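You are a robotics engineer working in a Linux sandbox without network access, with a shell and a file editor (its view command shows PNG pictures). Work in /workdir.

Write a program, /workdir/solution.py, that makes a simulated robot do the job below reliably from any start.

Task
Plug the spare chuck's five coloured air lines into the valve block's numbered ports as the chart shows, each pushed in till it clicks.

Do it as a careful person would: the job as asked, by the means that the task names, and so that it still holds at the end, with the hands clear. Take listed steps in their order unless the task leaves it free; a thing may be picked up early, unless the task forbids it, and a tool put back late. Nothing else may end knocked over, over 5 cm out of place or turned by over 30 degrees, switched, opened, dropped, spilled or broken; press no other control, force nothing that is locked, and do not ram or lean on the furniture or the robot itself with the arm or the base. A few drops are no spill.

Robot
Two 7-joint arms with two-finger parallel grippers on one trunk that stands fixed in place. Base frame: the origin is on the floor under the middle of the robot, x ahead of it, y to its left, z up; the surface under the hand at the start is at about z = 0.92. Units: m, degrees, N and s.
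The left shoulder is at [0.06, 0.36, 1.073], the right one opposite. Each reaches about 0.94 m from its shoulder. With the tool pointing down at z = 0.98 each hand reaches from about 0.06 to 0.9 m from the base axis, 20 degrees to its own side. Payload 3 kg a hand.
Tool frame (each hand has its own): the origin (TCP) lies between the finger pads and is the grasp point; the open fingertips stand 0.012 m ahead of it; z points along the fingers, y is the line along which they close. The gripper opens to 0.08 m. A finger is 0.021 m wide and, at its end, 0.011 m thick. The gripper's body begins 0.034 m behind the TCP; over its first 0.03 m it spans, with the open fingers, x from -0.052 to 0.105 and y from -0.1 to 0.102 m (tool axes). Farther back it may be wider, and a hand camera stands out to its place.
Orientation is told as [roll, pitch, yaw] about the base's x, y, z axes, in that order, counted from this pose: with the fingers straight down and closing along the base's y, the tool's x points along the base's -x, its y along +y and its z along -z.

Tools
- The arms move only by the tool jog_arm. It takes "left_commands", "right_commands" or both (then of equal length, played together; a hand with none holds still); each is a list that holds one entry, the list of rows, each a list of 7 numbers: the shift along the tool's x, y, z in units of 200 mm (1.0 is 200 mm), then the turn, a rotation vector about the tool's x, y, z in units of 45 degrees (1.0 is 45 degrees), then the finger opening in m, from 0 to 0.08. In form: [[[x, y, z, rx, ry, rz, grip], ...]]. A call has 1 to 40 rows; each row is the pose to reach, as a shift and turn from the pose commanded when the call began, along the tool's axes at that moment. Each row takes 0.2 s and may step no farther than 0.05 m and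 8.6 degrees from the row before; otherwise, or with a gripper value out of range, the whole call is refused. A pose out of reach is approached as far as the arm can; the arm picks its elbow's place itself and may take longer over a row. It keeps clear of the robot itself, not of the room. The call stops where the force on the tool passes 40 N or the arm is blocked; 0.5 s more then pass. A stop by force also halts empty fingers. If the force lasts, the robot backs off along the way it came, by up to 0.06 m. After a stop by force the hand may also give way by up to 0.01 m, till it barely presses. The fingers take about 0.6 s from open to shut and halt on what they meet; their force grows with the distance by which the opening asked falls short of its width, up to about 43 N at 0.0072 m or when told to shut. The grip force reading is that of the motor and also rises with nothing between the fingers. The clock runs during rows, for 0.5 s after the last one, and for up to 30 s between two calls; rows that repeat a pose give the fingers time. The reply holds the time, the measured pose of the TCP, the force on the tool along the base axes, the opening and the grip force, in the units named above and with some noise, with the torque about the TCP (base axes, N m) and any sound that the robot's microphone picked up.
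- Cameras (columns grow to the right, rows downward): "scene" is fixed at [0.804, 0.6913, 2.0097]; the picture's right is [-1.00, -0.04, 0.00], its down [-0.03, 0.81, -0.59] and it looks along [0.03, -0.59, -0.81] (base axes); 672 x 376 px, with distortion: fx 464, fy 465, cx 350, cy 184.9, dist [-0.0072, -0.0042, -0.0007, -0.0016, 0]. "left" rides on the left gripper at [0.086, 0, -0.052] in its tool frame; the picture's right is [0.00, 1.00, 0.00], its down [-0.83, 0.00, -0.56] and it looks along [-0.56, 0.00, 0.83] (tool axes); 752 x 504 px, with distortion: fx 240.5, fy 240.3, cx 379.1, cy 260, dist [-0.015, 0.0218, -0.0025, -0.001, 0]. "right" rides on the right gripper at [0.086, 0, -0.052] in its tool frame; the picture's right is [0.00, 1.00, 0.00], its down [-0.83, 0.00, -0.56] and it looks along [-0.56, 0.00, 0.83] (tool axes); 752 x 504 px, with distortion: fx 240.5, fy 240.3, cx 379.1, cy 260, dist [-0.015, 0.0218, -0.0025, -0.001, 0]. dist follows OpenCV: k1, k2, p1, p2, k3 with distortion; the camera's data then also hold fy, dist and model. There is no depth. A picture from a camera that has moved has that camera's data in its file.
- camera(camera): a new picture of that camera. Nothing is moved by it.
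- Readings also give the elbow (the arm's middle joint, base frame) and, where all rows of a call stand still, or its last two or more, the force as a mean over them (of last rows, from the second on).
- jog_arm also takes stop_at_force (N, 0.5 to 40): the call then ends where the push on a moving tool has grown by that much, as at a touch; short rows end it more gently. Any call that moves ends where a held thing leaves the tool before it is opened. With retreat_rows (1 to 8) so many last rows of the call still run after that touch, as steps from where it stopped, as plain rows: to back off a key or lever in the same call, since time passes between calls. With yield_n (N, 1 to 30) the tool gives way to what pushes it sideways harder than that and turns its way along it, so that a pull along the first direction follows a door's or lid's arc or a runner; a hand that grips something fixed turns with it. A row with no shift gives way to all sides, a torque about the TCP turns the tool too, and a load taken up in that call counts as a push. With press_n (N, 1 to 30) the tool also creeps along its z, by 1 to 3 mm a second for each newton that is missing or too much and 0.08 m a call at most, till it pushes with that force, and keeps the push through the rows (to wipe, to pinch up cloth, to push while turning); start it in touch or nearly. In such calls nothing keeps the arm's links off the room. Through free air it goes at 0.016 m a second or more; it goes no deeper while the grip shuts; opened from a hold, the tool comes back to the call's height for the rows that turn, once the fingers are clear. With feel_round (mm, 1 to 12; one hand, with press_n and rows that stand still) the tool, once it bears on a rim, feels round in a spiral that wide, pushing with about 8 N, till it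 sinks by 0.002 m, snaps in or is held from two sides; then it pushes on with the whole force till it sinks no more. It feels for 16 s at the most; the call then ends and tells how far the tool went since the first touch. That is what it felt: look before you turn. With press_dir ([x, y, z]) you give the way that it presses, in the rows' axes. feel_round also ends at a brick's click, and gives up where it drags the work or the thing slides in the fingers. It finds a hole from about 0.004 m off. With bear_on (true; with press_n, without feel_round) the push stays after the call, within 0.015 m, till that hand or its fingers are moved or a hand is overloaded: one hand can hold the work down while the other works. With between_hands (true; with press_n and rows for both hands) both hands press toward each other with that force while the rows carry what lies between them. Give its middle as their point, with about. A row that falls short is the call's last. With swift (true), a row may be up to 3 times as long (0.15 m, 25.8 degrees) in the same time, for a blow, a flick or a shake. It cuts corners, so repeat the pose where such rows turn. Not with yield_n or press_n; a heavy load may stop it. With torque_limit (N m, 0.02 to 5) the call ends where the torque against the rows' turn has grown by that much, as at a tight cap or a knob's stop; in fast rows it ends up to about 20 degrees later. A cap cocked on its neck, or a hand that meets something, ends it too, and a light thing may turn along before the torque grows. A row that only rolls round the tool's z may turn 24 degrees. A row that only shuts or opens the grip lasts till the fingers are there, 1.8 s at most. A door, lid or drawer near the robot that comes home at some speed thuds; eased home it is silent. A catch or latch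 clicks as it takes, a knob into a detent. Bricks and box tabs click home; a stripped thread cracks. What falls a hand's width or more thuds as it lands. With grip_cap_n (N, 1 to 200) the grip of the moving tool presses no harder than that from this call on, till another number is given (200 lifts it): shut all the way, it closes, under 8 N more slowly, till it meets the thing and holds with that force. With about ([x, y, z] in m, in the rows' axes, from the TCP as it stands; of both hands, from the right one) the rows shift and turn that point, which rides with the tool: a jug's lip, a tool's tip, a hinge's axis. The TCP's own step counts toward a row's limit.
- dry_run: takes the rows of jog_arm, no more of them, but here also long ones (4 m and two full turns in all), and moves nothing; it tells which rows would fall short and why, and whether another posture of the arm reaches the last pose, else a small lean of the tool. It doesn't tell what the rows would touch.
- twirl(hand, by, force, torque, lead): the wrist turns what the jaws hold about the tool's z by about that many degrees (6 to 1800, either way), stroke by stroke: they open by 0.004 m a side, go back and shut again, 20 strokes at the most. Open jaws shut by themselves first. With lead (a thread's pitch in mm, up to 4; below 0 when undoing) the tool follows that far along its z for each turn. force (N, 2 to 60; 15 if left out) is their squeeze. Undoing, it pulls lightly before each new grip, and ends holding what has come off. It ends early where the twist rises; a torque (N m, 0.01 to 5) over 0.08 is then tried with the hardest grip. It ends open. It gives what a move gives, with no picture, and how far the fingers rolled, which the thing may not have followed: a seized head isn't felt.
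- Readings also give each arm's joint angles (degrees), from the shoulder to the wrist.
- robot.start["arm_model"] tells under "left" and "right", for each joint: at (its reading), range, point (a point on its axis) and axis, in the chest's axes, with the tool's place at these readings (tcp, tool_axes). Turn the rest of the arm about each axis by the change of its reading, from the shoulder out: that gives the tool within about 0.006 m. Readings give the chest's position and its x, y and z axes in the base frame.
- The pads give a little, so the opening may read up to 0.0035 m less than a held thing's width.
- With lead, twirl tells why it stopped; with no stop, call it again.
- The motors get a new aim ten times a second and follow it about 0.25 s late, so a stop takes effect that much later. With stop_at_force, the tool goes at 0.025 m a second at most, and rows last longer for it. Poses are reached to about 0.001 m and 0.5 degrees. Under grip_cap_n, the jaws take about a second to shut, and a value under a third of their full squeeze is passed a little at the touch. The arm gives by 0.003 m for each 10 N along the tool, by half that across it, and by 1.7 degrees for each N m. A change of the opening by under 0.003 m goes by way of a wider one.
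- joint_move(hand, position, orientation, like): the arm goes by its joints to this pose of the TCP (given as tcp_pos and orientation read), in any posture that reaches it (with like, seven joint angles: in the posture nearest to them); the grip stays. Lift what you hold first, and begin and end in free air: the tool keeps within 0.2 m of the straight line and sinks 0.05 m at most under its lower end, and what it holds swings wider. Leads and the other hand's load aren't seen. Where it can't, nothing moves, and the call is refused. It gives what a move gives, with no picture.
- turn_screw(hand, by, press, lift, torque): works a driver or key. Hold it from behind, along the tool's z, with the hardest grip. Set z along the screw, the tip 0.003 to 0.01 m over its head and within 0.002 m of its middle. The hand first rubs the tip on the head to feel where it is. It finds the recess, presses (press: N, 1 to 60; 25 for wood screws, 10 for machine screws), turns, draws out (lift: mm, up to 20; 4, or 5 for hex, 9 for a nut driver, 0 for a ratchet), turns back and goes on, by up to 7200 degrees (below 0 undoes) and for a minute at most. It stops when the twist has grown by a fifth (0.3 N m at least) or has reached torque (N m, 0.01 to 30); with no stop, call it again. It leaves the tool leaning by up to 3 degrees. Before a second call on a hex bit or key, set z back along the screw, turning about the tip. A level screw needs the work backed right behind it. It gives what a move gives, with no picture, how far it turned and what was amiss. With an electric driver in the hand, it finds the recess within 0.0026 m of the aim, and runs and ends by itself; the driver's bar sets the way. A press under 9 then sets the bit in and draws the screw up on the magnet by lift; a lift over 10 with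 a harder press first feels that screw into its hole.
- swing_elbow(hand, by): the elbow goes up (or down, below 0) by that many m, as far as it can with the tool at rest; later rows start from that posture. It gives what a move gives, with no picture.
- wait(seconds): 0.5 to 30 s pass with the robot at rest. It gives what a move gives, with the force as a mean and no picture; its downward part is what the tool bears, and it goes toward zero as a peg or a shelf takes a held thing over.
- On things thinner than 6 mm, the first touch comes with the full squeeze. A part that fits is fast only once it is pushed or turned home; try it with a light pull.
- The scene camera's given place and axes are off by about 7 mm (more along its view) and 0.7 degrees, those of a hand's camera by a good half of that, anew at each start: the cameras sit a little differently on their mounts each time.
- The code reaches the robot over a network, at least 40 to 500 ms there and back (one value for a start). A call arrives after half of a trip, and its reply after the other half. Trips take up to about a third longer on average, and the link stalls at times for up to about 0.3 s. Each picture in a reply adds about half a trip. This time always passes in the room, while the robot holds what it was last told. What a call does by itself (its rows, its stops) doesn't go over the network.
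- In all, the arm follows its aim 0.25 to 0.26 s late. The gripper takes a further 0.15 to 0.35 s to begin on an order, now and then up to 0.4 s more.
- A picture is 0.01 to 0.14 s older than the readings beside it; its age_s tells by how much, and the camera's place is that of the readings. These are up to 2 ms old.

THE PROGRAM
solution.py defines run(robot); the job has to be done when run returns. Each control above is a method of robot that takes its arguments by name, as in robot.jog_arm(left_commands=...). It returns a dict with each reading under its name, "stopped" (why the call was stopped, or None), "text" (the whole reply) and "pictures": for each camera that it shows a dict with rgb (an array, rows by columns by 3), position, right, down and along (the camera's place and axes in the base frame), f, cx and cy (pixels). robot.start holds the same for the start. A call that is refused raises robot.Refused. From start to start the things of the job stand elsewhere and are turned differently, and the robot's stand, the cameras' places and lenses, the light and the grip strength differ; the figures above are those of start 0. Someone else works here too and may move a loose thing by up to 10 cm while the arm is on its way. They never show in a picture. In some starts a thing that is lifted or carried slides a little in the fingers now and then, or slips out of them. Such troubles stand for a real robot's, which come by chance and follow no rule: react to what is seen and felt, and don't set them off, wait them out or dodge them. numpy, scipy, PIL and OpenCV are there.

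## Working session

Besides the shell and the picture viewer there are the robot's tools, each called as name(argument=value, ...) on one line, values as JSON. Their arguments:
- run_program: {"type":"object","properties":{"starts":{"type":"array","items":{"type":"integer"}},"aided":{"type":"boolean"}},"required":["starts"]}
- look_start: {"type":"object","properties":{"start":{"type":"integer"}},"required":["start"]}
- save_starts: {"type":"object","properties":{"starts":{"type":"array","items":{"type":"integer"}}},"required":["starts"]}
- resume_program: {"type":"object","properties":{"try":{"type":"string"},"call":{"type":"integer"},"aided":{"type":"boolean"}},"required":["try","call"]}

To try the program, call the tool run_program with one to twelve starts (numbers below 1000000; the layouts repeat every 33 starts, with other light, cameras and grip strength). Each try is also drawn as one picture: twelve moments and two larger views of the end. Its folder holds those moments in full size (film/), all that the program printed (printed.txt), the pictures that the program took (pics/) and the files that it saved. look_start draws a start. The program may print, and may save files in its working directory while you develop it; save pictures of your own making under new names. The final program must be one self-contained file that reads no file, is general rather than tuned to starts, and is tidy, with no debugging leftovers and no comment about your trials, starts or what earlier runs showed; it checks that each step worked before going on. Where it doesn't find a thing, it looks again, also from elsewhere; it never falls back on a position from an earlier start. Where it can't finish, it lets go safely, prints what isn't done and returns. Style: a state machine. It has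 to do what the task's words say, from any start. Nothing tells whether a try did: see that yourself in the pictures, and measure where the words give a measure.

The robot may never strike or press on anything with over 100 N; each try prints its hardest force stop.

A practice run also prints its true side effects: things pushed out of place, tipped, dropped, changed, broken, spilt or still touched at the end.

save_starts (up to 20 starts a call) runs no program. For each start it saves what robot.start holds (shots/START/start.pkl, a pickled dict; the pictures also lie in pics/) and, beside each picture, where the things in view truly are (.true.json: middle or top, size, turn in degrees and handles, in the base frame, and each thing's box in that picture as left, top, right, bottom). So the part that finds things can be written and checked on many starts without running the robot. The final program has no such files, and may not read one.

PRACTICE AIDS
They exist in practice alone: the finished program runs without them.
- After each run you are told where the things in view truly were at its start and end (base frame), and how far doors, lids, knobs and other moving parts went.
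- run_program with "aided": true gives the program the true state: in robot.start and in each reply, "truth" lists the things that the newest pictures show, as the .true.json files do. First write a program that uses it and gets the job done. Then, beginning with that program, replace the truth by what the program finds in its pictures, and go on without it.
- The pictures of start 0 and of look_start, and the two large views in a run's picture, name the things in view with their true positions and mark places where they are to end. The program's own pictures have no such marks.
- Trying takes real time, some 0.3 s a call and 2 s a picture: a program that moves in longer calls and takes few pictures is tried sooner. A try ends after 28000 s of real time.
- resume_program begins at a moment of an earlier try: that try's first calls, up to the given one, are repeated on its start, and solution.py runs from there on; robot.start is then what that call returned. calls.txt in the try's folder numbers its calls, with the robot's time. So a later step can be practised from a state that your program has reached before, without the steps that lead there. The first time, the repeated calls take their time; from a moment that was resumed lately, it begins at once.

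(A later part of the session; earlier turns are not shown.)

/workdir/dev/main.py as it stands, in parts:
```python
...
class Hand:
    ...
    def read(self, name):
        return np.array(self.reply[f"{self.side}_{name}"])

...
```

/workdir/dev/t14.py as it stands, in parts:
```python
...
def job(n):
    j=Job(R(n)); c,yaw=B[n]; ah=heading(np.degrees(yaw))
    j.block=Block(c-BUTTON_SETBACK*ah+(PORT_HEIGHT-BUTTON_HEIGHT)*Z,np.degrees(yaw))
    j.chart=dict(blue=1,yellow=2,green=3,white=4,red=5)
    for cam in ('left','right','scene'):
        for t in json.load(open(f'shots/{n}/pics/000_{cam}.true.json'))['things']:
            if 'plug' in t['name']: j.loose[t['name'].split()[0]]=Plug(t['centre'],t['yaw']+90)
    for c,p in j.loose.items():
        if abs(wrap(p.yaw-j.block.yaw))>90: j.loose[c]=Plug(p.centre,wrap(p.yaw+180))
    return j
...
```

```bash
cd /workdir; sed -i 's/c-BUTTON_SETBACK\*ah+/c+/' dev/t14.py; python dev/t14.py
```

```text
0 Y(0.70,45,0) B(1.59,55,2) W(2.90,55,6) R(3.90,49,1) G(4.94,65,1)
      Y>(-0.18,60) B Y G>(6.16,68) R W[t0 l7 o0/1] G 0.3s
1 Y(1.17,64,2) B(2.23,99,-4) W(3.22,79,-4) R(4.20,77,-6) G(5.38,64,1)
      Y B G>(6.20,68) R W G 0.3s
2 Y(0.88,77,-3) B(1.78,66,2) W(2.97,47,0) R(3.93,49,1) G(5.11,73,-7)
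      Y>(-0.18,68)[t0 l7 o0/0] B Y G>(6.16,68) R W G 0.3s
3 Y(0.13,87,-7) B(1.68,43,0) W(2.81,77,2) R(3.86,59,-5) G(5.60,80,0)
      B R>(4.18,60) W>(3.05,68) Y[t0 l3 o0/1] G>(6.18,68) R W G 0.7s
4 Y(-0.08,55,2) B(1.61,66,1) W(2.53,76,6) R(3.84,66,4) G(5.61,69,-4)
      B R>(4.16,68) G>(6.16,68) W>(3.05,68) Y R W G 0.7s
5 Y(1.00,48,7) B(2.00,66,3) W(3.08,56,0) R(4.01,43,4) G(5.70,86,7)
      Y>(-0.18,60) B Y R W G[t0 l7 o0/0] 0.2s
6 Y(-0.01,51,2) B(1.96,45,0) W(3.04,74,5) R(4.06,50,0) G(5.33,60,0)
      B Y G>(6.16,60) R W G 0.3s
7 Y(0.59,66,7) B(1.86,74,-1) W(3.03,52,3) R(4.04,49,-3) G(6.05,48,-3)
      Y>(-0.18,68) B Y G>(6.21,60) R W G 0.4s
8 Y(0.79,84,-3) B(2.10,70,4) W(3.04,71,-3) R(4.11,53,-2) G(5.13,76,3)
      Y>(-0.18,68) B Y G>(6.16,68) R W G 0.3s
9 Y(0.66,71,-2) B(1.79,81,-7) W(2.69,57,0) R(3.84,88,-5) G(5.08,55,-6)
      G>(6.16,60) R>(5.05,68) W[t5 l7 o0/0] Y>(-0.18,68) B Y R G 0.6s
10 Y(0.60,56,1) B(1.55,61,-6) W(2.49,69,-3) R(3.68,60,4) G(5.49,85,-3)
      Y>(-0.18,60) B R>(4.18,60) W>(3.05,68) Y G>(6.18,68) R W G 0.7s
11 Y(0.77,45,4) B(2.01,59,0) W(3.07,82,-7) R(4.12,60,3) G(5.81,52,5)
      Y>(-0.18,60) B Y G>(6.16,60) R W G 0.4s
12 Y(0.75,45,-6) B(1.91,39,1) W(2.80,41,2) R(3.77,41,0) G(5.37,46,5)
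      Y>(-0.18,60) B G>(6.21,60) R>(5.11,60) W Y R G 0.6s
13 Y(0.32,77,4) B(1.82,81,-2) W(2.90,54,-4) R(3.90,80,-3) G(5.56,75,1)
      G>(6.16,68) R>(5.05,68) W Y>(-0.18,68) B Y R G 0.6s
14 Y(0.46,59,-1) B(1.87,46,5) W(3.27,58,0) R(4.25,66,-6) G(5.24,58,1)
      Y>(-0.18,60) B Y G>(6.20,60) R W G 0.4s
15 Y(0.90,40,3) B(2.09,72,3) W(3.00,75,6) R(4.08,67,3) G(5.68,45,0)
      Y>(-0.18,60) B Y G>(6.16,60) R W G 0.4s
16 Y(0.65,52,6) B(2.12,67,-1) W(3.12,40,6) R(4.04,55,-3) G(5.95,38,-1)
      W>(3.07,52)[t-10 l7 o0/0] Y>(-0.18,60) B Y G>(6.42,52) R W G 0.5s
17 Y(0.24,53,4) B(1.76,61,7) W(2.95,81,-3) R(3.96,54,1) G(6.15,58,6)
      Y>(-0.18,60) B Y R W G 0.2s
18 Y(1.08,72,6) B(2.18,57,2) W(3.18,46,-1) R(4.15,35,-3) G(5.75,53,3)
      Y>(-0.18,68) B Y G>(6.16,60) R W G 0.4s
19 Y(0.97,71,-3) B(1.96,66,-7) W(2.94,63,2) R(3.93,77,-3) G(5.98,41,-2)
      Y>(-0.18,68) B Y G>(6.42,52) R W G 0.4s
20 Y(1.07,50,-5) B(2.00,74,-1) W(3.08,55,0) R(4.07,66,-1) G(5.16,85,-6)
      Y>(-0.18,60) B Y G>(6.16,68) R W G 0.4s
21 Y(0.51,48,-3) B(1.57,47,-1) W(2.62,39,-1) R(3.86,66,6) G(5.59,41,2)
      G>(6.21,60) R>(5.11,68) W Y>(-0.18,60)[t5 l7 o0/0] B Y R G 0.7s
22 Y(-0.03,72,0) B(1.89,40,-5) W(3.04,72,-4) R(4.01,62,-2) G(4.96,39,-5)
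      B Y G>(5.43,52)[t0 l7 o0/0] G>(6.21,60) R W G 0.3s
23 Y(0.26,45,-4) B(1.55,52,-3) W(3.07,50,5) R(4.02,38,-4) G(5.62,53,0)
      Y>(-0.18,60)[t5 l7 o0/0] B Y G>(6.16,60) R[t0 l7 o0/1] W G 0.4s
24 Y(0.14,44,-4) B(1.69,46,-5) W(2.73,63,-4) R(3.94,39,-2) G(5.85,41,-5)
      Y>(-0.18,60)[t5 l9 o0/0] B W>(2.95,60) Y G>(6.16,60) R W G 0.5s
25 Y(0.17,44,7) B(1.64,55,-3) W(2.74,71,5) R(4.02,56,6) G(5.74,72,-5)
      Y>(-0.18,60) B W>(3.00,68) Y G>(6.21,68) R W G 0.5s
26 Y(0.49,82,-1) B(1.83,48,3) W(2.80,49,2) R(4.19,70,1) G(5.25,70,3)
      Y>(-0.18,68) B W>(3.05,60) Y G>(6.19,68) R W G 0.5s
27 Y(0.92,42,-7) B(1.90,53,-4) W(2.82,57,1) R(3.92,56,2) G(5.79,62,-7)
      Y>(-0.18,60) B W>(2.95,60) Y G>(6.16,60) R W G 0.6s
28 Y(0.18,54,0) B(1.89,51,4) W(2.94,68,-1) R(3.97,52,-1) G(5.10,50,-5)
      Y>(-0.18,60) B Y G>(6.16,60) R W G 0.3s
29 Y(0.79,72,1) B(1.73,64,-6) W(2.80,45,-4) R(3.91,46,-6) G(5.34,48,3)
      G>(6.16,60) R>(5.05,60) W Y>(-0.18,68) B Y R G 0.6s
30 Y(0.59,60,-6) B(1.83,84,0) W(2.73,63,-1) R(3.96,81,-3) G(5.15,54,-7)
      W>(2.99,60)[t0 l7 o0/0] Y>(-0.18,60) B Y G>(6.16,60) R W G 0.5s
31 Y(0.32,43,-6) B(2.27,40,-2) W(3.22,46,-2) R(4.24,42,0) G(5.32,78,-2)
      Y>(-0.18,60)[t10 l7 o0/0] B Y G>(6.19,68) R W G 0.4s
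32 Y(0.00,59,6) B(1.97,58,-1) W(3.03,57,-1) R(3.97,65,3) G(5.66,79,-1)
      B Y G>(6.16,68) R W G 0.3s
```

```bash
cd /workdir; cat dev/main.py dev/hook.py > solution.py; python -c "import ast;ast.parse(open('solution.py').read())"
```

```text
(no output)
```

run_program(starts=[0,9,31], aided=true)

```text
start 0: the program ran to its end; ended at 244 s after 163 calls; force stops 0; side effects: none; picture: runs/011_start0/film.png
truly, at the start (base frame, m): yellow air line middle [0.556, 0.082, 0.923]; yellow air plug middle [0.647, 0.082, 0.927], turned -45.0 degrees; blue air line middle [0.552, 0.062, 0.923]; blue air plug middle [0.664, 0.051, 0.927], turned -43.0 degrees; white air line middle [0.558, 0.042, 0.923]; white air plug middle [0.699, 0.016, 0.927], turned -39.0 degrees; red air line middle [0.56, 0.028, 0.923]; red air plug middle [0.73, -0.007, 0.927], turned -44.0 degrees; green air line middle [0.557, 0.007, 0.923]; green air plug middle [0.747, -0.046, 0.927], turned -44.0 degrees; port chart middle [0.391, 0.232, 0.987], turned -45.0 degrees; finished parts tray middle [0.629, 0.417, 0.935], turned -45.0 degrees; finished workpiece middle [0.792, 0.283, 0.933], turned 35.0 degrees; nail brush middle [0.792, 0.141, 0.937], turned -45.0 degrees; hex key middle [0.898, 0.035, 0.922], turned -35.0 degrees
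truly, at the end (base frame, m): yellow air line middle [0.597, 0.076, 0.938]; yellow air plug middle [0.707, 0.073, 0.956], turned -45.0 degrees; blue air line middle [0.57, 0.077, 0.932]; blue air plug middle [0.68, 0.1, 0.956], turned -45.0 degrees; white air line middle [0.591, 0.05, 0.931]; white air plug middle [0.761, 0.02, 0.956], turned -45.0 degrees; red air line middle [0.601, 0.028, 0.93]; red air plug middle [0.788, -0.007, 0.956], turned -45.0 degrees; green air line middle [0.547, 0.038, 0.929]; green air plug middle [0.734, 0.047, 0.956], turned -45.0 degrees; nail brush middle [0.792, 0.141, 0.937], turned -45.0 degrees; hex key middle [0.898, 0.035, 0.922], turned -35.0 degrees; sponge middle [0.948, 0.113, 0.936]; finished workpiece middle [0.792, 0.283, 0.933], turned 35.0 degrees; rubber stamp middle [0.905, 0.226, 0.959], turned -45.0 degrees; port chart middle [0.391, 0.232, 0.987], turned -45.0 degrees
truly, parts that move: air supply valve turns from 0 (shut) to 90 (open) degrees: 90 at the start, 90 to 90 on the way, 90 at the end; chuck valve turns from 0 (shut) to 90 (open) degrees: 0 at the start, 0 to 0 on the way, 0 at the end
Done: blue in port 1, yellow in port 2, green in port 3, white in port 4, red in port 5

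start 9: the program ran to its end; ended at 350 s after 220 calls; force stops 0; side effects: none; picture: runs/011_start9/film.png
truly, at the start (base frame, m): yellow air line middle [0.393, -0.28, 0.923]; yellow air plug middle [0.447, -0.346, 0.927], turned -92.0 degrees; blue air line middle [0.377, -0.293, 0.923]; blue air plug middle [0.437, -0.389, 0.927], turned -97.0 degrees; white air line middle [0.374, -0.308, 0.923]; white air plug middle [0.461, -0.423, 0.927], turned -90.0 degrees; red air line middle [0.354, -0.321, 0.923]; red air plug middle [0.43, -0.467, 0.927], turned -95.0 degrees; green air line middle [0.349, -0.337, 0.923]; green air plug middle [0.463, -0.514, 0.927], turned -96.0 degrees; port chart middle [0.513, -0.036, 0.987], turned -87.0 degrees; nail brush middle [0.61, -0.41, 0.937], turned -90.0 degrees; finished parts tray middle [0.69, -0.1, 0.935], turned -90.0 degrees; hex key middle [0.61, -0.56, 0.922], turned -80.0 degrees; sponge middle [0.7, -0.54, 0.936]
truly, at the end (base frame, m): yellow air line middle [0.426, -0.319, 0.937]; yellow air plug middle [0.501, -0.398, 0.956], turned -90.0 degrees; blue air line middle [0.406, -0.294, 0.931]; blue air plug middle [0.502, -0.36, 0.956], turned -90.0 degrees; white air line middle [0.404, -0.34, 0.934]; white air plug middle [0.502, -0.474, 0.956], turned -90.0 degrees; red air line middle [0.396, -0.354, 0.93]; red air plug middle [0.502, -0.512, 0.956], turned -90.0 degrees; green air line middle [0.358, -0.312, 0.929]; green air plug middle [0.502, -0.436, 0.956], turned -90.0 degrees; nail brush middle [0.61, -0.41, 0.937], turned -90.0 degrees; hex key middle [0.61, -0.56, 0.922], turned -80.0 degrees; sponge middle [0.7, -0.54, 0.936]; finished workpiece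 middle [0.71, -0.31, 0.933], turned -10.0 degrees; rubber stamp middle [0.75, -0.43, 0.959], turned -90.0 degrees; air supply valve middle [0.706, -0.691, 0.982], turned to 90.0 degrees (shut 0.0, open 90.0)
truly, parts that move: air supply valve turns from 0 (shut) to 90 (open) degrees: 90 at the start, 90 to 90 on the way, 90 at the end; chuck valve turns from 0 (shut) to 90 (open) degrees: 0 at the start, 0 to 0 on the way, 0 at the end
Done: blue in port 1, yellow in port 2, green in port 3, white in port 4, red in port 5

start 31: the program ran to its end; ended at 223 s after 160 calls; force stops 0; side effects: none; picture: runs/011_start31/film.png
truly, at the start (base frame, m): yellow air line middle [0.349, -0.277, 0.923]; yellow air plug middle [0.415, -0.329, 0.927], turned -96.0 degrees; blue air line middle [0.341, -0.301, 0.923]; blue air plug middle [0.418, -0.403, 0.927], turned -92.0 degrees; white air line middle [0.327, -0.315, 0.923]; white air plug middle [0.412, -0.439, 0.927], turned -92.0 degrees; red air line middle [0.318, -0.327, 0.923]; red air plug middle [0.416, -0.478, 0.927], turned -90.0 degrees; green air line middle [0.293, -0.34, 0.923]; green air plug middle [0.38, -0.519, 0.927], turned -92.0 degrees; port chart middle [0.409, -0.048, 0.987], turned -71.0 degrees; finished parts tray middle [0.64, -0.1, 0.935], turned -90.0 degrees; nail brush middle [0.56, -0.41, 0.937], turned -90.0 degrees; hex key middle [0.56, -0.56, 0.922], turned -80.0 degrees
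truly, at the end (base frame, m): yellow air line middle [0.376, -0.322, 0.937]; yellow air plug middle [0.452, -0.398, 0.956], turned -90.0 degrees; blue air line middle [0.357, -0.298, 0.931]; blue air plug middle [0.452, -0.36, 0.955], turned -90.0 degrees; white air line middle [0.353, -0.332, 0.931]; white air plug middle [0.452, -0.474, 0.956], turned -90.0 degrees; red air line middle [0.343, -0.352, 0.929]; red air plug middle [0.451, -0.512, 0.956], turned -90.0 degrees; green air line middle [0.313, -0.307, 0.929]; green air plug middle [0.451, -0.436, 0.956], turned -90.0 degrees; nail brush middle [0.56, -0.41, 0.937], turned -90.0 degrees; hex key middle [0.56, -0.56, 0.922], turned -80.0 degrees; sponge middle [0.65, -0.54, 0.936]; finished workpiece middle [0.66, -0.31, 0.933], turned -10.0 degrees; rubber stamp middle [0.7, -0.43, 0.959], turned -90.0 degrees; air supply valve middle [0.656, -0.691, 0.982], turned to 90.0 degrees (shut 0.0, open 90.0)
truly, parts that move: air supply valve turns from 0 (shut) to 90 (open) degrees: 90 at the start, 90 to 90 on the way, 90 at the end; chuck valve turns from 0 (shut) to 90 (open) degrees: 0 at the start, 0 to 0 on the way, 0 at the end
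Done: blue in port 1, yellow in port 2, green in port 3, white in port 4, red in port 5
```

```bash
cd /workdir; dev/lg runs/011_start0 190 | grep -v "STATE \(choose\|survey\|withdraw\|take\)"
```

```text
STATE find_block   
STATE measure_block   
NOTE block [0.7415 0.0537 0.9565] 44.98
STATE consult_chart   
NOTE chart {'red': 5, 'yellow': 2, 'green': 3, 'blue': 1, 'white': 4}
SURVEY R(3.93,51,7.0 y-0 p0) Y(0.73,47,7.0 y-1 p0) G(4.96,66,7.0 y-0 p0) B(1.61,56,7.0 y2 p0) W(2.92,57,7.0 y6 p0) seated []
STATE approach yellow spot (-0.18,60,7.0 y0 p0) 
NOTE fit 1 d [ 0.7  0.6 -0.3] tip d [ 0.7  0.5 -0.1] p 0.5 r -0.6 expl 0.56
NOTE grasp grip 0.005 turn 0 lean 7 overlap 0.0 0.2 (0.73,47,7.0 y-1 p0) err [ 0.2 -0.4  0.5] [0.6429 0.0775 0.9351]
STATE lay_down yellow spot (-0.18,60,7.0 y0 p0) hold [ 4.6 -0.  -8. ] p0.0 r0.0
SURVEY R(3.93,50,7.0 y0 p0) Y(-0.16,60,7.0 y12 p0) G(4.96,66,7.0 y-1 p0) B(1.61,56,7.0 y-3 p0) W(2.92,56,7.0 y5 p0) seated []
STATE approach blue  
NOTE fit 1 d [ 0.5  0.2 -0.3] tip d [ 0.6  0.1 -0.3] p 0.1 r -0.4 expl 0.54
NOTE grasp grip 0.005 turn 0 lean 7 overlap 0.0 0.0 (1.61,57,7.0 y-2 p0) err [0.1 0.  0.5] [0.6598 0.047  0.9351]
STATE carry blue  hold [ 6.5  0.  -7.8] p0.0 r0.0
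STATE line_up blue  hold [ 6.5  0.  -7.8] p0.0 r0.0
NOTE fit 1 d [-0.1  0.1  0.6] tip d [-0.1  0.2  1.4] p 2.1 r -0.8 expl 0.37
STATE push blue  hold [ 6.5  0.  -7.3] p2.1 r-0.8
#51 t70.7 jog_ r [0.6668, 0.0872, 0.9628] [-0.2, -6.5, 45.0] F [-2.6, -0.5, 0.7] T [0.0, 0.03, 0.0] gap 0.0145 42.7 j4 78.1 ['STOP 4 
#52 t75.2 jog_ r [0.6759, 0.096, 0.9645] [0.0, -5.6, 45.0] F [-4.9, -2.0, 2.4] T [0.06, -0.06, 0.01] gap 0.0145 42.7 j4 71.8 ['the right tool went since the first touch: [0.0062, 0.0063, 0.0
STATE try_pull blue  hold [ 6.5  0.  -7.3] p2.1 r-0.8
#54 t77.4 jog_ r [0.6759, 0.096, 0.9644] [0.0, -5.9, 45.0] F [-0.2, -0.3, 0.4] T [0.03, 0.02, -0.01] gap 0.0145 42.6 j4 72.4 ['STOP 3 
SURVEY R(3.92,51,7.0 y-0 p0) Y(-0.16,60,7.0 y13 p0) G(4.95,66,7.0 y-0 p0) W(2.91,57,7.0 y5 p0) seated ['blue']
STATE approach yellow  
NOTE fit 1 d [ 0.2  0.9 -0.3] tip d [ 0.5  0.7 -0.5] p -0.3 r -0.9 expl 0.51
NOTE grasp grip 0.005 turn 0 lean 7 overlap 0.0 0.0 (-0.16,60,7.0 y13 p0) err [ 0.  -0.6  0.5] [0.6108 0.0914 0.9351]
STATE carry yellow  hold [ 5.4 -0.  -7.7] p0.0 r0.0
STATE line_up yellow  hold [ 5.4 -0.  -7.7] p0.0 r0.0
NOTE fit 1 d [-0.2 -0.3  1.2] tip d [-0.1 -0.4  2. ] p 2.2 r 1.7 expl 0.39
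STATE push yellow  hold [ 5.1 -0.  -6.6] p2.2 r1.7
#73 t107.7 jog_ r [0.6941, 0.0614, 0.9621] [-0.3, -6.4, 44.7] F [-2.8, -2.5, 1.3] T [0.03, -0.03, 0.0] gap 0.0145 43.6 j4 75.1 ['STOP 4 
#74 t120.8 jog_ r [0.7038, 0.0691, 0.9645] [0.0, -4.1, 46.6] F [-4.1, -3.1, 0.9] T [0.05, -0.06, -0.06] gap 0.0145 43.6 j4 66.0 ['the right tool went since the first touch: [0.005, 0.004, 0.
STATE try_pull yellow  hold [ 5.1 -0.  -6.6] p2.2 r1.7
#76 t122.9 jog_ r [0.7037, 0.0691, 0.9644] [-0.1, -4.3, 46.5] F [-0.8, 0.8, -0.9] T [0.03, -0.05, -0.05] gap 0.0145 42.9 j4 66.4 ['STOP 3 
SURVEY R(3.93,51,7.0 y-0 p0) G(4.96,66,7.0 y-1 p0) W(2.92,57,7.0 y6 p0) seated ['blue', 'yellow']
STATE approach green spot (6.21,68,7.0 y0 p0) 
NOTE fit 1 d [ 0.5  0.2 -0.3] tip d [ 0.3  0.4 -0.6] p -0.7 r 0.4 expl 0.52
NOTE grasp grip 0.005 turn 0 lean 7 overlap 0.0 0.0 (4.96,66,7.0 y-0 p0) err [0.5 0.3 0.5] [ 0.7433 -0.0498  0.9351]
STATE lay_down green spot (6.21,68,7.0 y0 p0) hold [ 6.6  0.  -7.9] p0.0 r0.0
SURVEY R(3.93,51,7.0 y-0 p0) G(6.23,70,7.0 y-18 p0) W(2.93,57,7.0 y6 p0) seated ['blue', 'yellow']
STATE approach red  
NOTE fit 1 d [ 0.3  0.3 -0.3] tip d [ 0.2  0.4 -0.3] p -0.1 r -0.1 expl 0.59
NOTE grasp grip 0.005 turn 0 lean 7 overlap 0.0 0.0 (3.93,51,7.0 y-0 p0) err [ 0.5 -0.4  0.5] [ 0.7263 -0.0116  0.9351]
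STATE carry red  hold [ 5.5 -0.  -7.3] p0.0 r0.0
STATE line_up red  hold [ 5.5 -0.  -7.3] p0.0 r0.0
NOTE fit 1 d [-0.3 -0.3  1.1] tip d [-0.2 -0.4  1.8] p 1.6 r 1.1 expl 0.39
STATE push red  hold [ 5.1 -0.  -6.2] p1.6 r1.1
#111 t171.2 jog_ r [0.7842, -0.0111, 0.9635] [0.0, -6.8, 45.3] F [-16.2, -7.7, 5.0] T [-0.01, 0.05, 0.07] gap 0.0145 43.3 j4 54.0 ['heard: snap'] {'stop_at_force': 24}
STATE try_pull red  hold [ 5.1 -0.  -6.2] p1.6 r1.1
#113 t173.3 jog_ r [0.7839, -0.0112, 0.9635] [-0.1, -7.0, 45.2] F [-1.4, -1.0, 1.5] T [0.07, 0.01, -0.02] gap 0.0145 42.9 j4 55.1 ['STOP 3 
SURVEY G(6.23,70,7.0 y-18 p0) W(2.93,57,7.0 y7 p0) seated ['blue', 'red', 'yellow']
STATE approach white  
NOTE fit 1 d [ 0.1  0.2 -0.1] tip d [0.1 0.3 0.2] p 0.6 r -2.4 expl 0.48
NOTE grasp grip 0.005 turn 0 lean 7 overlap 0.0 0.0 (2.93,57,7.0 y8 p0) err [ 0.3 -0.5  0.5] [0.6957 0.0108 0.9351]
STATE carry white  hold [ 6.6  0.  -7.2] p0.0 r0.0
STATE line_up white  hold [ 6.6  0.  -7.2] p0.0 r0.0
NOTE fit 1 d [-1.  -1.3  1.4] tip d [-0.9 -1.4  1.3] p -0.3 r 0.4 expl 0.40
STATE push white  hold [ 6.6  0.  -7.2] p0.0 r0.0
#132 t199.1 jog_ r [0.7562, 0.0149, 0.9641] [0.0, -6.4, 45.2] F [-12.8, -8.3, 1.5] T [0.03, 0.06, 0.08] gap 0.0147 43.0 j4 61.2 ['heard: snap'] {'stop_at_force': 24}
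STATE try_pull white  hold [ 6.6  0.  -7.2] p0.0 r0.0
#134 t201.2 jog_ r [0.7559, 0.0148, 0.9639] [-0.1, -6.8, 45.1] F [-1.6, -1.5, 0.7] T [0.02, 0.0, -0.02] gap 0.0147 43.3 j4 62.4 ['STOP 3 
SURVEY G(6.24,69,7.0 y-18 p0) seated ['blue', 'red', 'white', 'yellow']
STATE approach green  
NOTE fit 1 d [ 0.3 -0.2 -0.4] tip d [ 0.2 -0.1 -1.2] p -1.9 r -0.4 expl 0.51
NOTE grasp grip 0.005 turn 0 lean 7 overlap 0.0 0.0 (6.25,69,7.0 y-17 p0) err [ 0.  -0.5  0.5] [ 0.7747 -0.0852  0.9351]
STATE carry green  hold [ 5.1 -0.  -7.2] p0.0 r0.0
STATE line_up green  hold [ 5.1 -0.  -7.2] p0.0 r0.0
NOTE fit 1 d [-0.8 -0.8  1. ] tip d [-0.6 -1.   0.8] p -0.3 r -0.5 expl 0.30
STATE push green  hold [ 5.1 -0.  -7.2] p0.0 r0.0
#153 t232.5 jog_ r [0.7303, 0.0432, 0.9637] [0.1, -6.7, 44.8] F [-13.7, -10.7, -0.1] T [0.01, 0.0, 0.1] gap 0.0146 43.1 j4 66.1 ['heard: snap'] {'stop_at_force': 24}
STATE try_pull green  hold [ 5.1 -0.  -7.2] p0.0 r0.0
#155 t234.6 jog_ r [0.7302, 0.0432, 0.9636] [0.0, -7.1, 44.8] F [0.3, 0.1, 0.4] T [0.02, -0.05, -0.01] gap 0.0146 43.4 j4 67.1 ['STOP 2 
SURVEY  seated ['blue', 'green', 'red', 'white', 'yellow']
STATE inspect green  
STATE finish green  
```

View /workdir/runs/011_start0/film.png

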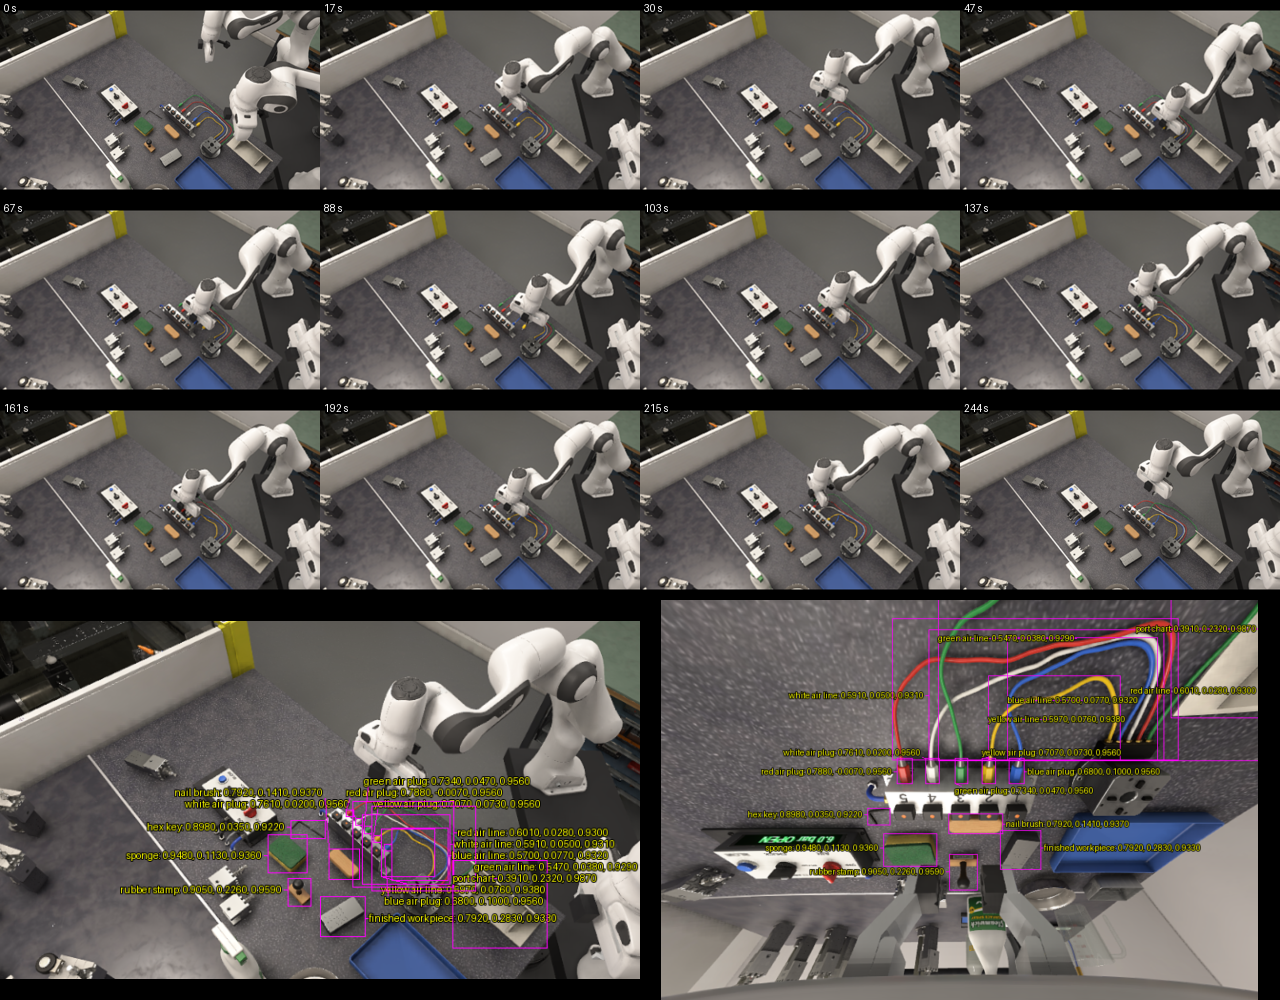

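```bash
cd /workdir; for r in 9 31; do dev/lg runs/011_start$r 170 | grep -v "STATE \(choose\|survey\|withdraw\|take\|try_pull\|carry\|line_up\)" | grep -v "F \[-\?[012]\.[0-9], -\?[012]\.[0-9].*STOP [23] "; echo; done | cut -c1-170; grep -E "^#5[0-4] |^#7[2-6] " runs/011_start0/log.txt | cut -c1-600
```

```text
STATE find_block   
STATE measure_block   
NOTE block [ 0.5125 -0.4364  0.9559] 0.33
STATE consult_chart   
NOTE chart {'red': 5, 'yellow': 2, 'green': 3, 'blue': 1, 'white': 4}
SURVEY R(3.82,82,7.0 y-6 p0) Y(0.64,65,7.0 y-3 p0) G(5.03,49,7.0 y-7 p0) B(1.75,75,7.0 y-8 p0) W(2.66,52,7.0 y-0 p0) seated []
STATE approach green spot (5.19,60,7.0 y0 p0) 
NOTE fit 1 d [-0.1  0.1 -0.3] tip d [-0.1  0.2 -0.6] p -0.8 r 0.3 expl 0.47
NOTE grasp grip 0.005 turn 0 lean 7 overlap 0.0 0.0 (5.03,50,7.0 y-7 p0) err [ 0.3  0.1 -0.1] [ 0.4574 -0.5133  0.9346]
STATE lay_down green spot (5.19,60,7.0 y0 p0) hold [ 5.7 -0.  -7.6] p0.0 r0.0
SURVEY R(3.82,82,7.0 y-6 p0) Y(0.63,65,7.0 y-3 p0) G(5.20,60,7.0 y-4 p0) B(1.75,75,7.0 y-8 p0) W(2.66,52,7.0 y-0 p0) seated []
STATE approach green spot (6.21,60,7.0 y0 p0) 
NOTE fit 1 d [ 0.1  0.  -0.3] tip d [ 0.1 -0.  -0.4] p -0.3 r -0.3 expl 0.44
NOTE grasp grip 0.005 turn 0 lean 7 overlap 0.0 0.0 (5.20,60,7.0 y-4 p0) err [ 0.  -0.4 -0.1] [ 0.4471 -0.52    0.9346]
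STATE lay_down green spot (6.21,60,7.0 y0 p0) hold [ 6.3 -0.  -7.4] p0.0 r0.0
SURVEY R(3.85,74,7.0 y1 p0) Y(0.65,65,7.0 y-3 p0) G(6.22,61,7.0 y-15 p0) B(1.75,75,7.0 y-8 p0) W(2.66,52,7.0 y-1 p0) seated []
STATE approach red spot (5.11,68,7.0 y0 p0) 
NOTE fit 1 d [ 0.3  0.4 -0.2] tip d [ 0.3  0.5 -0.3] p -0.2 r -0.3 expl 0.54
NOTE grasp grip 0.005 turn 0 lean 7 overlap 0.0 0.0 (3.84,74,7.0 y1 p0) err [-0.4 -0.9 -0.1] [ 0.4327 -0.469   0.9346]
STATE lay_down red spot (5.11,68,7.0 y0 p0) hold [ 5.8  0.  -7.9] p0.0 r0.0
SURVEY R(4.77,73,7.0 y-14 p0) Y(0.64,65,7.0 y-3 p0) G(6.23,60,7.0 y-15 p0) B(1.77,71,7.0 y-4 p0) W(2.66,51,7.0 y6 p0) seated []
STATE approach red spot (5.11,68,7.0 y0 p0) 
NOTE fit 1 d [-0.1  0.2 -0.4] tip d [-0.1  0.2 -0.5] p -0.3 r -0.3 expl 0.60
NOTE grasp grip 0.005 turn 0 lean 7 overlap 0.0 0.0 (4.76,73,7.0 y-14 p0) err [-0.1 -0.8 -0.1] [ 0.4341 -0.5024  0.9346]
STATE lay_down red spot (5.11,68,7.0 y0 p0) hold [ 5.9  0.  -7.6] p0.0 r0.0
SURVEY R(4.90,82,7.0 y-17 p0) Y(0.64,65,7.0 y-3 p0) G(6.22,61,7.0 y-16 p0) B(1.77,71,7.0 y-4 p0) W(2.66,51,7.0 y6 p0) seated []
STATE approach red spot (5.00,68,7.0 y0 p0) 
NOTE fit 1 d [ 0.1 -0.3 -0.4] tip d [ 0.1 -0.3 -0.5] p -0.3 r -0.2 expl 0.61
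NOTE grasp grip 0.005 turn 0 lean 7 overlap 0.0 0.0 (4.91,82,7.0 y-17 p0) err [-0.  -0.4 -0.1] [ 0.4253 -0.5077  0.9346]
STATE lay_down red spot (5.00,68,7.0 y0 p0) hold [ 6.2 -0.  -7.7] p0.0 r0.0
SURVEY R(5.03,69,7.0 y-19 p0) Y(0.64,65,7.0 y-3 p0) G(6.23,60,7.0 y-16 p0) B(1.77,71,7.0 y-4 p0) W(2.66,51,7.0 y6 p0) seated []
STATE approach white  
NOTE fit 1 d [ 0.3  0.1 -0.2] tip d [ 0.3  0.2 -0. ] p 0.3 r -1.3 expl 0.46
NOTE grasp grip 0.005 turn 0 lean 7 overlap 0.0 0.0 (2.66,51,7.0 y6 p0) err [-0.1 -0.7 -0.1] [ 0.456  -0.4244  0.9346]
NOTE fit 1 d [ 2.7 -0.  -0.7] tip d [2.7 0.2 0.5] p 2.8 r 0.3 expl 0.39
STATE push white  hold [ 6.1 -0.  -7.5] p0.0 r0.0
#111 t177.7 jog_ r [0.496, -0.4741, 0.9634] [0.1, -6.7, 0.1] F [-13.9, -0.1, 3.3] T [0.01, 0.0, -0.03] gap 0.0143 45.2 j4 149.2 ['heard: snap'] {'stop_at_force': 24}
SURVEY R(5.03,70,7.0 y-19 p0) Y(0.64,65,7.0 y-3 p0) G(6.23,61,7.0 y-16 p0) B(1.78,70,7.0 y-3 p0) seated ['white']
STATE approach yellow spot (-0.18,68,7.0 y0 p0) 
NOTE fit 1 d [ 1.4  0.4 -0.4] tip d [ 1.4  0.4 -0.4] p -0.1 r -0.6 expl 0.56
NOTE grasp grip 0.005 turn 0 lean 7 overlap 0.0 0.0 (0.63,65,7.0 y-2 p0) err [ 0.4 -0.8 -0.1] [ 0.4415 -0.3466  0.9346]
STATE lay_down yellow spot (-0.18,68,7.0 y0 p0) hold [ 5.5  0.  -7.7] p0.0 r0.0
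SURVEY R(5.03,69,7.0 y-20 p0) Y(-0.15,68,7.0 y11 p0) G(6.24,60,7.0 y-16 p0) B(1.77,70,7.0 y-9 p0) seated ['white']
STATE approach blue  
NOTE fit 1 d [ 0.2  0.2 -0.2] tip d [ 0.2  0.2 -0.3] p -0.2 r -0.0 expl 0.57
NOTE grasp grip 0.005 turn 0 lean 7 overlap 0.0 0.0 (1.77,70,7.0 y-9 p0) err [ 0.6  0.1 -0.1] [ 0.4368 -0.389   0.9346]
NOTE fit 1 d [-1.3 -0.2  0.6] tip d [-1.3 -0.1  0.3] p -0.8 r 0.3 expl 0.30
STATE push blue  hold [ 5.8 -0.  -7.8] p0.0 r0.0
#147 t233.4 jog_ r [0.4966, -0.36, 0.9636] [-0.1, -7.0, 0.3] F [-13.0, 1.0, 2.7] T [0.03, 0.0, -0.04] gap 0.0147 44.5 j4 152.1 ['heard: snap'] {'stop_at_force': 24}
SURVEY R(5.03,69,7.0 y-20 p0) Y(-0.12,68,7.0 y14 p0) G(6.23,60,7.0 y-16 p0) seated ['blue', 'white']
STATE approach yellow  
NOTE fit 1 d [ 0.9  0.1 -0.2] tip d [ 1.   0.  -0.3] p -0.3 r -0.8 expl 0.48
NOTE grasp grip 0.005 turn 0 lean 7 overlap 0.0 0.0 (-0.12,68,7.0 y14 p0) err [ 0.2 -1.1 -0.1] [ 0.4384 -0.3196  0.9346]
NOTE fit 1 d [ 1.  -0.5  0.3] tip d [ 1.  -0.4  0.8] p 1.4 r 0.3 expl 0.30
STATE push yellow  hold [ 5.9  0.  -7.9] p0.0 r0.0
#168 t269.1 jog_ r [0.4958, -0.3981, 0.9637] [0.0, -6.5, 0.1] F [-15.8, 0.8, 3.4] T [0.02, 0.03, -0.01] gap 0.0147 44.8 j4 151.6 ['heard: snap'] {'stop_at_force': 24}
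SURVEY R(5.03,69,7.0 y-20 p0) G(6.24,60,7.0 y-16 p0) seated ['blue', 'white', 'yellow']
STATE approach red  
NOTE fit 1 d [-0.1  0.2 -0.3] tip d [-0.1  0.2 -0.4] p -0.3 r -0.3 expl 0.61
NOTE grasp grip 0.005 turn 0 lean 7 overlap 0.0 0.0 (5.03,69,7.0 y-20 p0) err [ 0.5 -0.8 -0.1] [ 0.4379 -0.5118  0.9346]
NOTE fit 1 d [-1.3 -0.5  0.9] tip d [-1.3 -0.6  1.3] p 0.9 r -0.5 expl 0.31
STATE push red  hold [ 5.6 -0.  -7.5] p0.0 r0.0
#189 t300.6 jog_ r [0.4969, -0.5119, 0.9636] [0.0, -6.7, 0.1] F [-16.2, 1.9, 3.7] T [0.01, -0.02, 0.01] gap 0.0148 44.3 j4 146.9 ['heard: snap'] {'stop_at_force': 24}
SURVEY G(6.23,60,7.0 y-16 p0) seated ['blue', 'red', 'white', 'yellow']
STATE approach green  
NOTE fit 1 d [-0.1 -0.2 -0.4] tip d [-0.  -0.1 -0.6] p -0.6 r -0.5 expl 0.46
NOTE grasp grip 0.005 turn 0 lean 7 overlap 0.0 0.0 (6.24,60,7.0 y-16 p0) err [ 0.9 -0.7 -0.1] [ 0.4472 -0.5581  0.9346]
NOTE fit 1 d [ 4.1 -0.1 -1.1] tip d [ 4.1 -0.1  0.4] p 3.7 r 1.7 expl 0.31
STATE push green  hold [ 5.7 -0.  -8. ] p0.0 r0.0
#210 t337.0 jog_ r [0.497, -0.4363, 0.9636] [0.0, -6.7, 0.5] F [-12.8, 0.1, 3.8] T [0.03, 0.01, 0.04] gap 0.0147 45.0 j4 150.6 ['heard: snap'] {'stop_at_force': 24}
SURVEY  seated ['blue', 'green', 'red', 'white', 'yellow']
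STATE inspect green  
STATE finish green  

STATE find_block   
STATE measure_block   
NOTE block [ 0.4614 -0.436   0.9561] -0.07
STATE consult_chart   
NOTE chart {'red': 5, 'yellow': 2, 'green': 3, 'blue': 1, 'white': 4}
SURVEY R(4.11,46,7.0 y-1 p0) Y(0.19,48,7.0 y-7 p0) G(5.18,82,7.0 y-2 p0) B(2.12,44,7.0 y-2 p0) W(3.06,50,7.0 y-2 p0) seated []
STATE approach yellow spot (-0.18,60,7.0 y0 p0) 
NOTE fit 1 d [ 1.3  0.3 -0.3] tip d [ 1.3  0.1 -0.3] p -0.0 r -0.7 expl 0.60
NOTE grasp grip 0.005 turn 5 lean 9 overlap 0.0 0.0 (0.18,47,7.0 y-6 p0) err [-0.9  0.2  0.1] [ 0.4079 -0.3281  0.9351]
STATE lay_down yellow spot (-0.18,60,7.0 y0 p0) hold [ 6.3 -0.  -8.1] p0.0 r0.0
SURVEY R(4.12,46,7.0 y-1 p0) Y(-0.15,60,7.0 y2 p0) G(5.20,82,7.0 y-2 p0) B(2.12,44,7.0 y-5 p0) W(3.07,50,7.0 y-2 p0) seated []
STATE approach blue  
NOTE fit 1 d [ 0.2  0.1 -0.2] tip d [0.2 0.2 0.2] p 0.8 r -0.2 expl 0.55
NOTE grasp grip 0.005 turn 0 lean 7 overlap 0.0 0.0 (2.12,44,7.0 y-5 p0) err [-0.5  0.7  0.1] [ 0.4116 -0.4018  0.9348]
NOTE fit 1 d [-0.5  0.3  0.8] tip d [-0.5  0.3  1.5] p 1.7 r 0.3 expl 0.27
STATE push blue  hold [ 5.1  0.  -7.1] p1.7 r0.3
#51 t73.2 jog_ r [0.4457, -0.36, 0.9631] [-0.2, -6.7, 0.1] F [-17.1, -0.5, 6.6] T [0.03, 0.02, 0.01] gap 0.0145 23.8 j4 160.7 ['heard: snap'] {'stop_at_force': 24}
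SURVEY R(4.11,46,7.0 y-1 p0) Y(-0.10,47,7.0 y-5 p0) G(5.19,82,7.0 y-2 p0) W(3.06,50,7.0 y-2 p0) seated ['blue']
STATE approach yellow  
NOTE fit 1 d [ 0.7 -0.  -0.3] tip d [ 0.7  0.  -0.9] p -1.6 r -2.3 expl 0.56
NOTE grasp grip 0.005 turn 5 lean 9 overlap 0.0 0.0 (-0.10,47,7.0 y-5 p0) err [-0.7 -0.2  0.1] [ 0.408  -0.3178  0.9351]
NOTE fit 1 d [-0.4  0.4  0.9] tip d [-0.4  0.5  0.7] p -0.6 r -1.1 expl 0.40
STATE push yellow  hold [ 6.   0.  -7.8] p0.0 r0.0
#72 t104.8 jog_ r [0.4449, -0.3978, 0.9642] [0.1, -8.7, -0.3] F [-14.9, -0.7, 2.8] T [-0.01, 0.0, -0.04] gap 0.0149 23.7 j4 161.8 ['heard: snap'] {'stop_at_force': 24}
SURVEY R(4.11,46,7.0 y-1 p0) G(5.19,81,7.0 y-2 p0) W(3.07,50,7.0 y-2 p0) seated ['blue', 'yellow']
STATE approach green spot (6.16,68,7.0 y0 p0) 
NOTE fit 1 d [ 0.4  0.  -0.3] tip d [ 0.4 -0.1 -0.6] p -0.6 r -0.3 expl 0.44
NOTE grasp grip 0.005 turn 0 lean 7 overlap 0.0 0.0 (5.19,82,7.0 y-3 p0) err [-0.2 -0.   0.1] [ 0.3738 -0.5187  0.9348]
STATE lay_down green spot (6.16,68,7.0 y0 p0) hold [ 5.8  0.  -8.1] p0.0 r0.0
SURVEY R(4.11,46,7.0 y-1 p0) G(6.16,68,7.0 y-12 p0) W(3.07,50,7.0 y-2 p0) seated ['blue', 'yellow']
STATE approach red  
NOTE fit 1 d [ 0.4  0.  -0.2] tip d [ 0.4  0.1 -0. ] p 0.3 r 0.2 expl 0.58
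NOTE grasp grip 0.005 turn 0 lean 7 overlap 0.0 0.0 (4.11,46,7.0 y-0 p0) err [-1.1 -0.1  0.1] [ 0.4089 -0.4781  0.9348]
NOTE fit 1 d [0.1 0.5 1. ] tip d [0.1 0.4 2. ] p 2.5 r 0.2 expl 0.29
STATE push red  hold [ 5.6  0.  -7.2] p2.5 r0.2
#108 t152.6 jog_ r [0.4456, -0.5122, 0.9636] [0.0, -6.8, -0.2] F [-16.2, -2.4, 7.2] T [0.01, 0.06, 0.0] gap 0.0145 24.5 j4 155.4 ['heard: snap'] {'stop_at_force': 24}
SURVEY G(6.17,68,7.0 y-12 p0) W(3.07,49,7.0 y-1 p0) seated ['blue', 'red', 'yellow']
STATE approach white  
NOTE fit 1 d [-0.3  0.  -0.1] tip d [-0.3  0.1 -0.3] p -0.6 r -0.9 expl 0.55
NOTE grasp grip 0.005 turn 0 lean 7 overlap 0.0 0.0 (3.06,49,7.0 y-1 p0) err [-1.1  0.7  0.1] [ 0.4059 -0.4383  0.9348]
NOTE fit 1 d [-0.4  0.4  0.3] tip d [-0.4  0.4  1. ] p 1.8 r 0.0 expl 0.42
STATE push white  hold [ 5.7 -0.  -7.4] p0.0 r0.0
#129 t179.6 jog_ r [0.4456, -0.4739, 0.9636] [0.0, -6.8, -0.2] F [-12.6, -1.4, 2.9] T [-0.04, 0.04, 0.0] gap 0.0145 24.1 j4 157.8 ['heard: snap'] {'stop_at_force': 24}
SURVEY G(6.16,68,7.0 y-12 p0) seated ['blue', 'red', 'white', 'yellow']
STATE approach green  
NOTE fit 1 d [ 0.3 -0.6 -0.3] tip d [ 0.3 -0.6 -0.5] p -0.4 r -0.4 expl 0.48
NOTE grasp grip 0.005 turn 0 lean 7 overlap 0.0 0.0 (6.17,67,7.0 y-12 p0) err [-0.3  0.6  0.1] [ 0.3879 -0.5551  0.9348]
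NOTE fit 1 d [2.3 0.7 0.1] tip d [2.3 0.5 1.5] p 3.5 r 1.4 expl 0.27
STATE push green  hold [ 7.8  0.  -7.8] p3.5 r1.4
#150 t212.0 jog_ r [0.4453, -0.436, 0.9631] [0.0, -6.8, -0.1] F [-9.1, 0.4, 5.0] T [0.03, -0.05, 0.01] gap 0.0146 24.1 j4 159.5 ['heard: snap'] {'stop_at_force': 24}
SURVEY  seated ['blue', 'green', 'red', 'white', 'yellow']
STATE inspect green  
STATE finish green  

#50 t69.2 jog_ r [0.6629, 0.0829, 0.9622] [0.1, -7.1, 44.8] F [-0.5, -0.1, 0.6] T [0.0, -0.04, 0.01] gap 0.0145 42.9 j4 80.8  {'stop_at_force': 10}
#51 t70.7 jog_ r [0.6668, 0.0872, 0.9628] [-0.2, -6.5, 45.0] F [-2.6, -0.5, 0.7] T [0.0, 0.03, 0.0] gap 0.0145 42.7 j4 78.1 ['stopped in row 4 (right hand): the force on the tool changed by as much as was asked; the commanded pose now l'] {'stop_at_force': 24}
#52 t75.2 jog_ r [0.6759, 0.096, 0.9645] [0.0, -5.6, 45.0] F [-4.9, -2.0, 2.4] T [0.06, -0.06, 0.01] gap 0.0145 42.7 j4 71.8 ['the right tool went since the first touch: [0.0062, 0.0063, 0.0007]', 'heard: snap', 'stopped in row 1 (right hand): it sank and bears again, or is held from two sides; the commanded pose is now t'] {'press_n': 22, 'feel_round': 6, 'press_dir': [-0.9935717657783681, -3.023802735863699e-05, 0.11320399875321133]}
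#53 t76.2 jog_ r [0.6759, 0.096, 0.9645] [0.0, -5.6, 44.9] F [-4.9, -3.0, 0.9] T [0.08, -0.02, 0.02] gap 0.0145 42.9 j4 71.7  
#54 t77.4 jog_ r [0.6759, 0.096, 0.9644] [0.0, -5.9, 45.0] F [-0.2, -0.3, 0.4] T [0.03, 0.02, -0.01] gap 0.0145 42.6 j4 72.4 ['stopped in row 3 (right hand): the force on the tool changed by as much as was asked; the commanded pose now l'] {'stop_at_force': 6}
#72 t106.3 jog_ r [0.6911, 0.0584, 0.9614] [0.0, -6.8, 44.7] F [-0.3, 0.1, -0.3] T [0.0, 0.01, 0.0] gap 0.0145 42.9 j4 77.2  {'stop_at_force': 10}
#73 t107.7 jog_ r [0.6941, 0.0614, 0.9621] [-0.3, -6.4, 44.7] F [-2.8, -2.5, 1.3] T [0.03, -0.03, 0.0] gap 0.0145 43.6 j4 75.1 ['stopped in row 4 (right hand): the force on the tool changed by as much as was asked; the commanded pose now l'] {'stop_at_force': 24}
#74 t120.8 jog_ r [0.7038, 0.0691, 0.9645] [0.0, -4.1, 46.6] F [-4.1, -3.1, 0.9] T [0.05, -0.06, -0.06] gap 0.0145 43.6 j4 66.0 ['the right tool went since the first touch: [0.005, 0.004, 0.0012]', 'heard: snap', 'stopped in row 1 (right hand): it sank and bears again, or is held from two sides; the commanded pose is now t'] {'press_n': 22, 'feel_round': 6, 'press_dir': [-0.9937564203853217, 0.005394150249127113, 0.11144092644106204]}
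#75 t121.8 jog_ r [0.7038, 0.0691, 0.9645] [0.0, -4.1, 46.6] F [-3.8, -2.2, 0.9] T [0.07, -0.02, -0.02] gap 0.0145 42.8 j4 65.9  
#76 t122.9 jog_ r [0.7037, 0.0691, 0.9644] [-0.1, -4.3, 46.5] F [-0.8, 0.8, -0.9] T [0.03, -0.05, -0.05] gap 0.0145 42.9 j4 66.4 ['stopped in row 3 (right hand): the force on the tool changed by as much as was asked; the commanded pose now l'] {'stop_at_force': 6}
```

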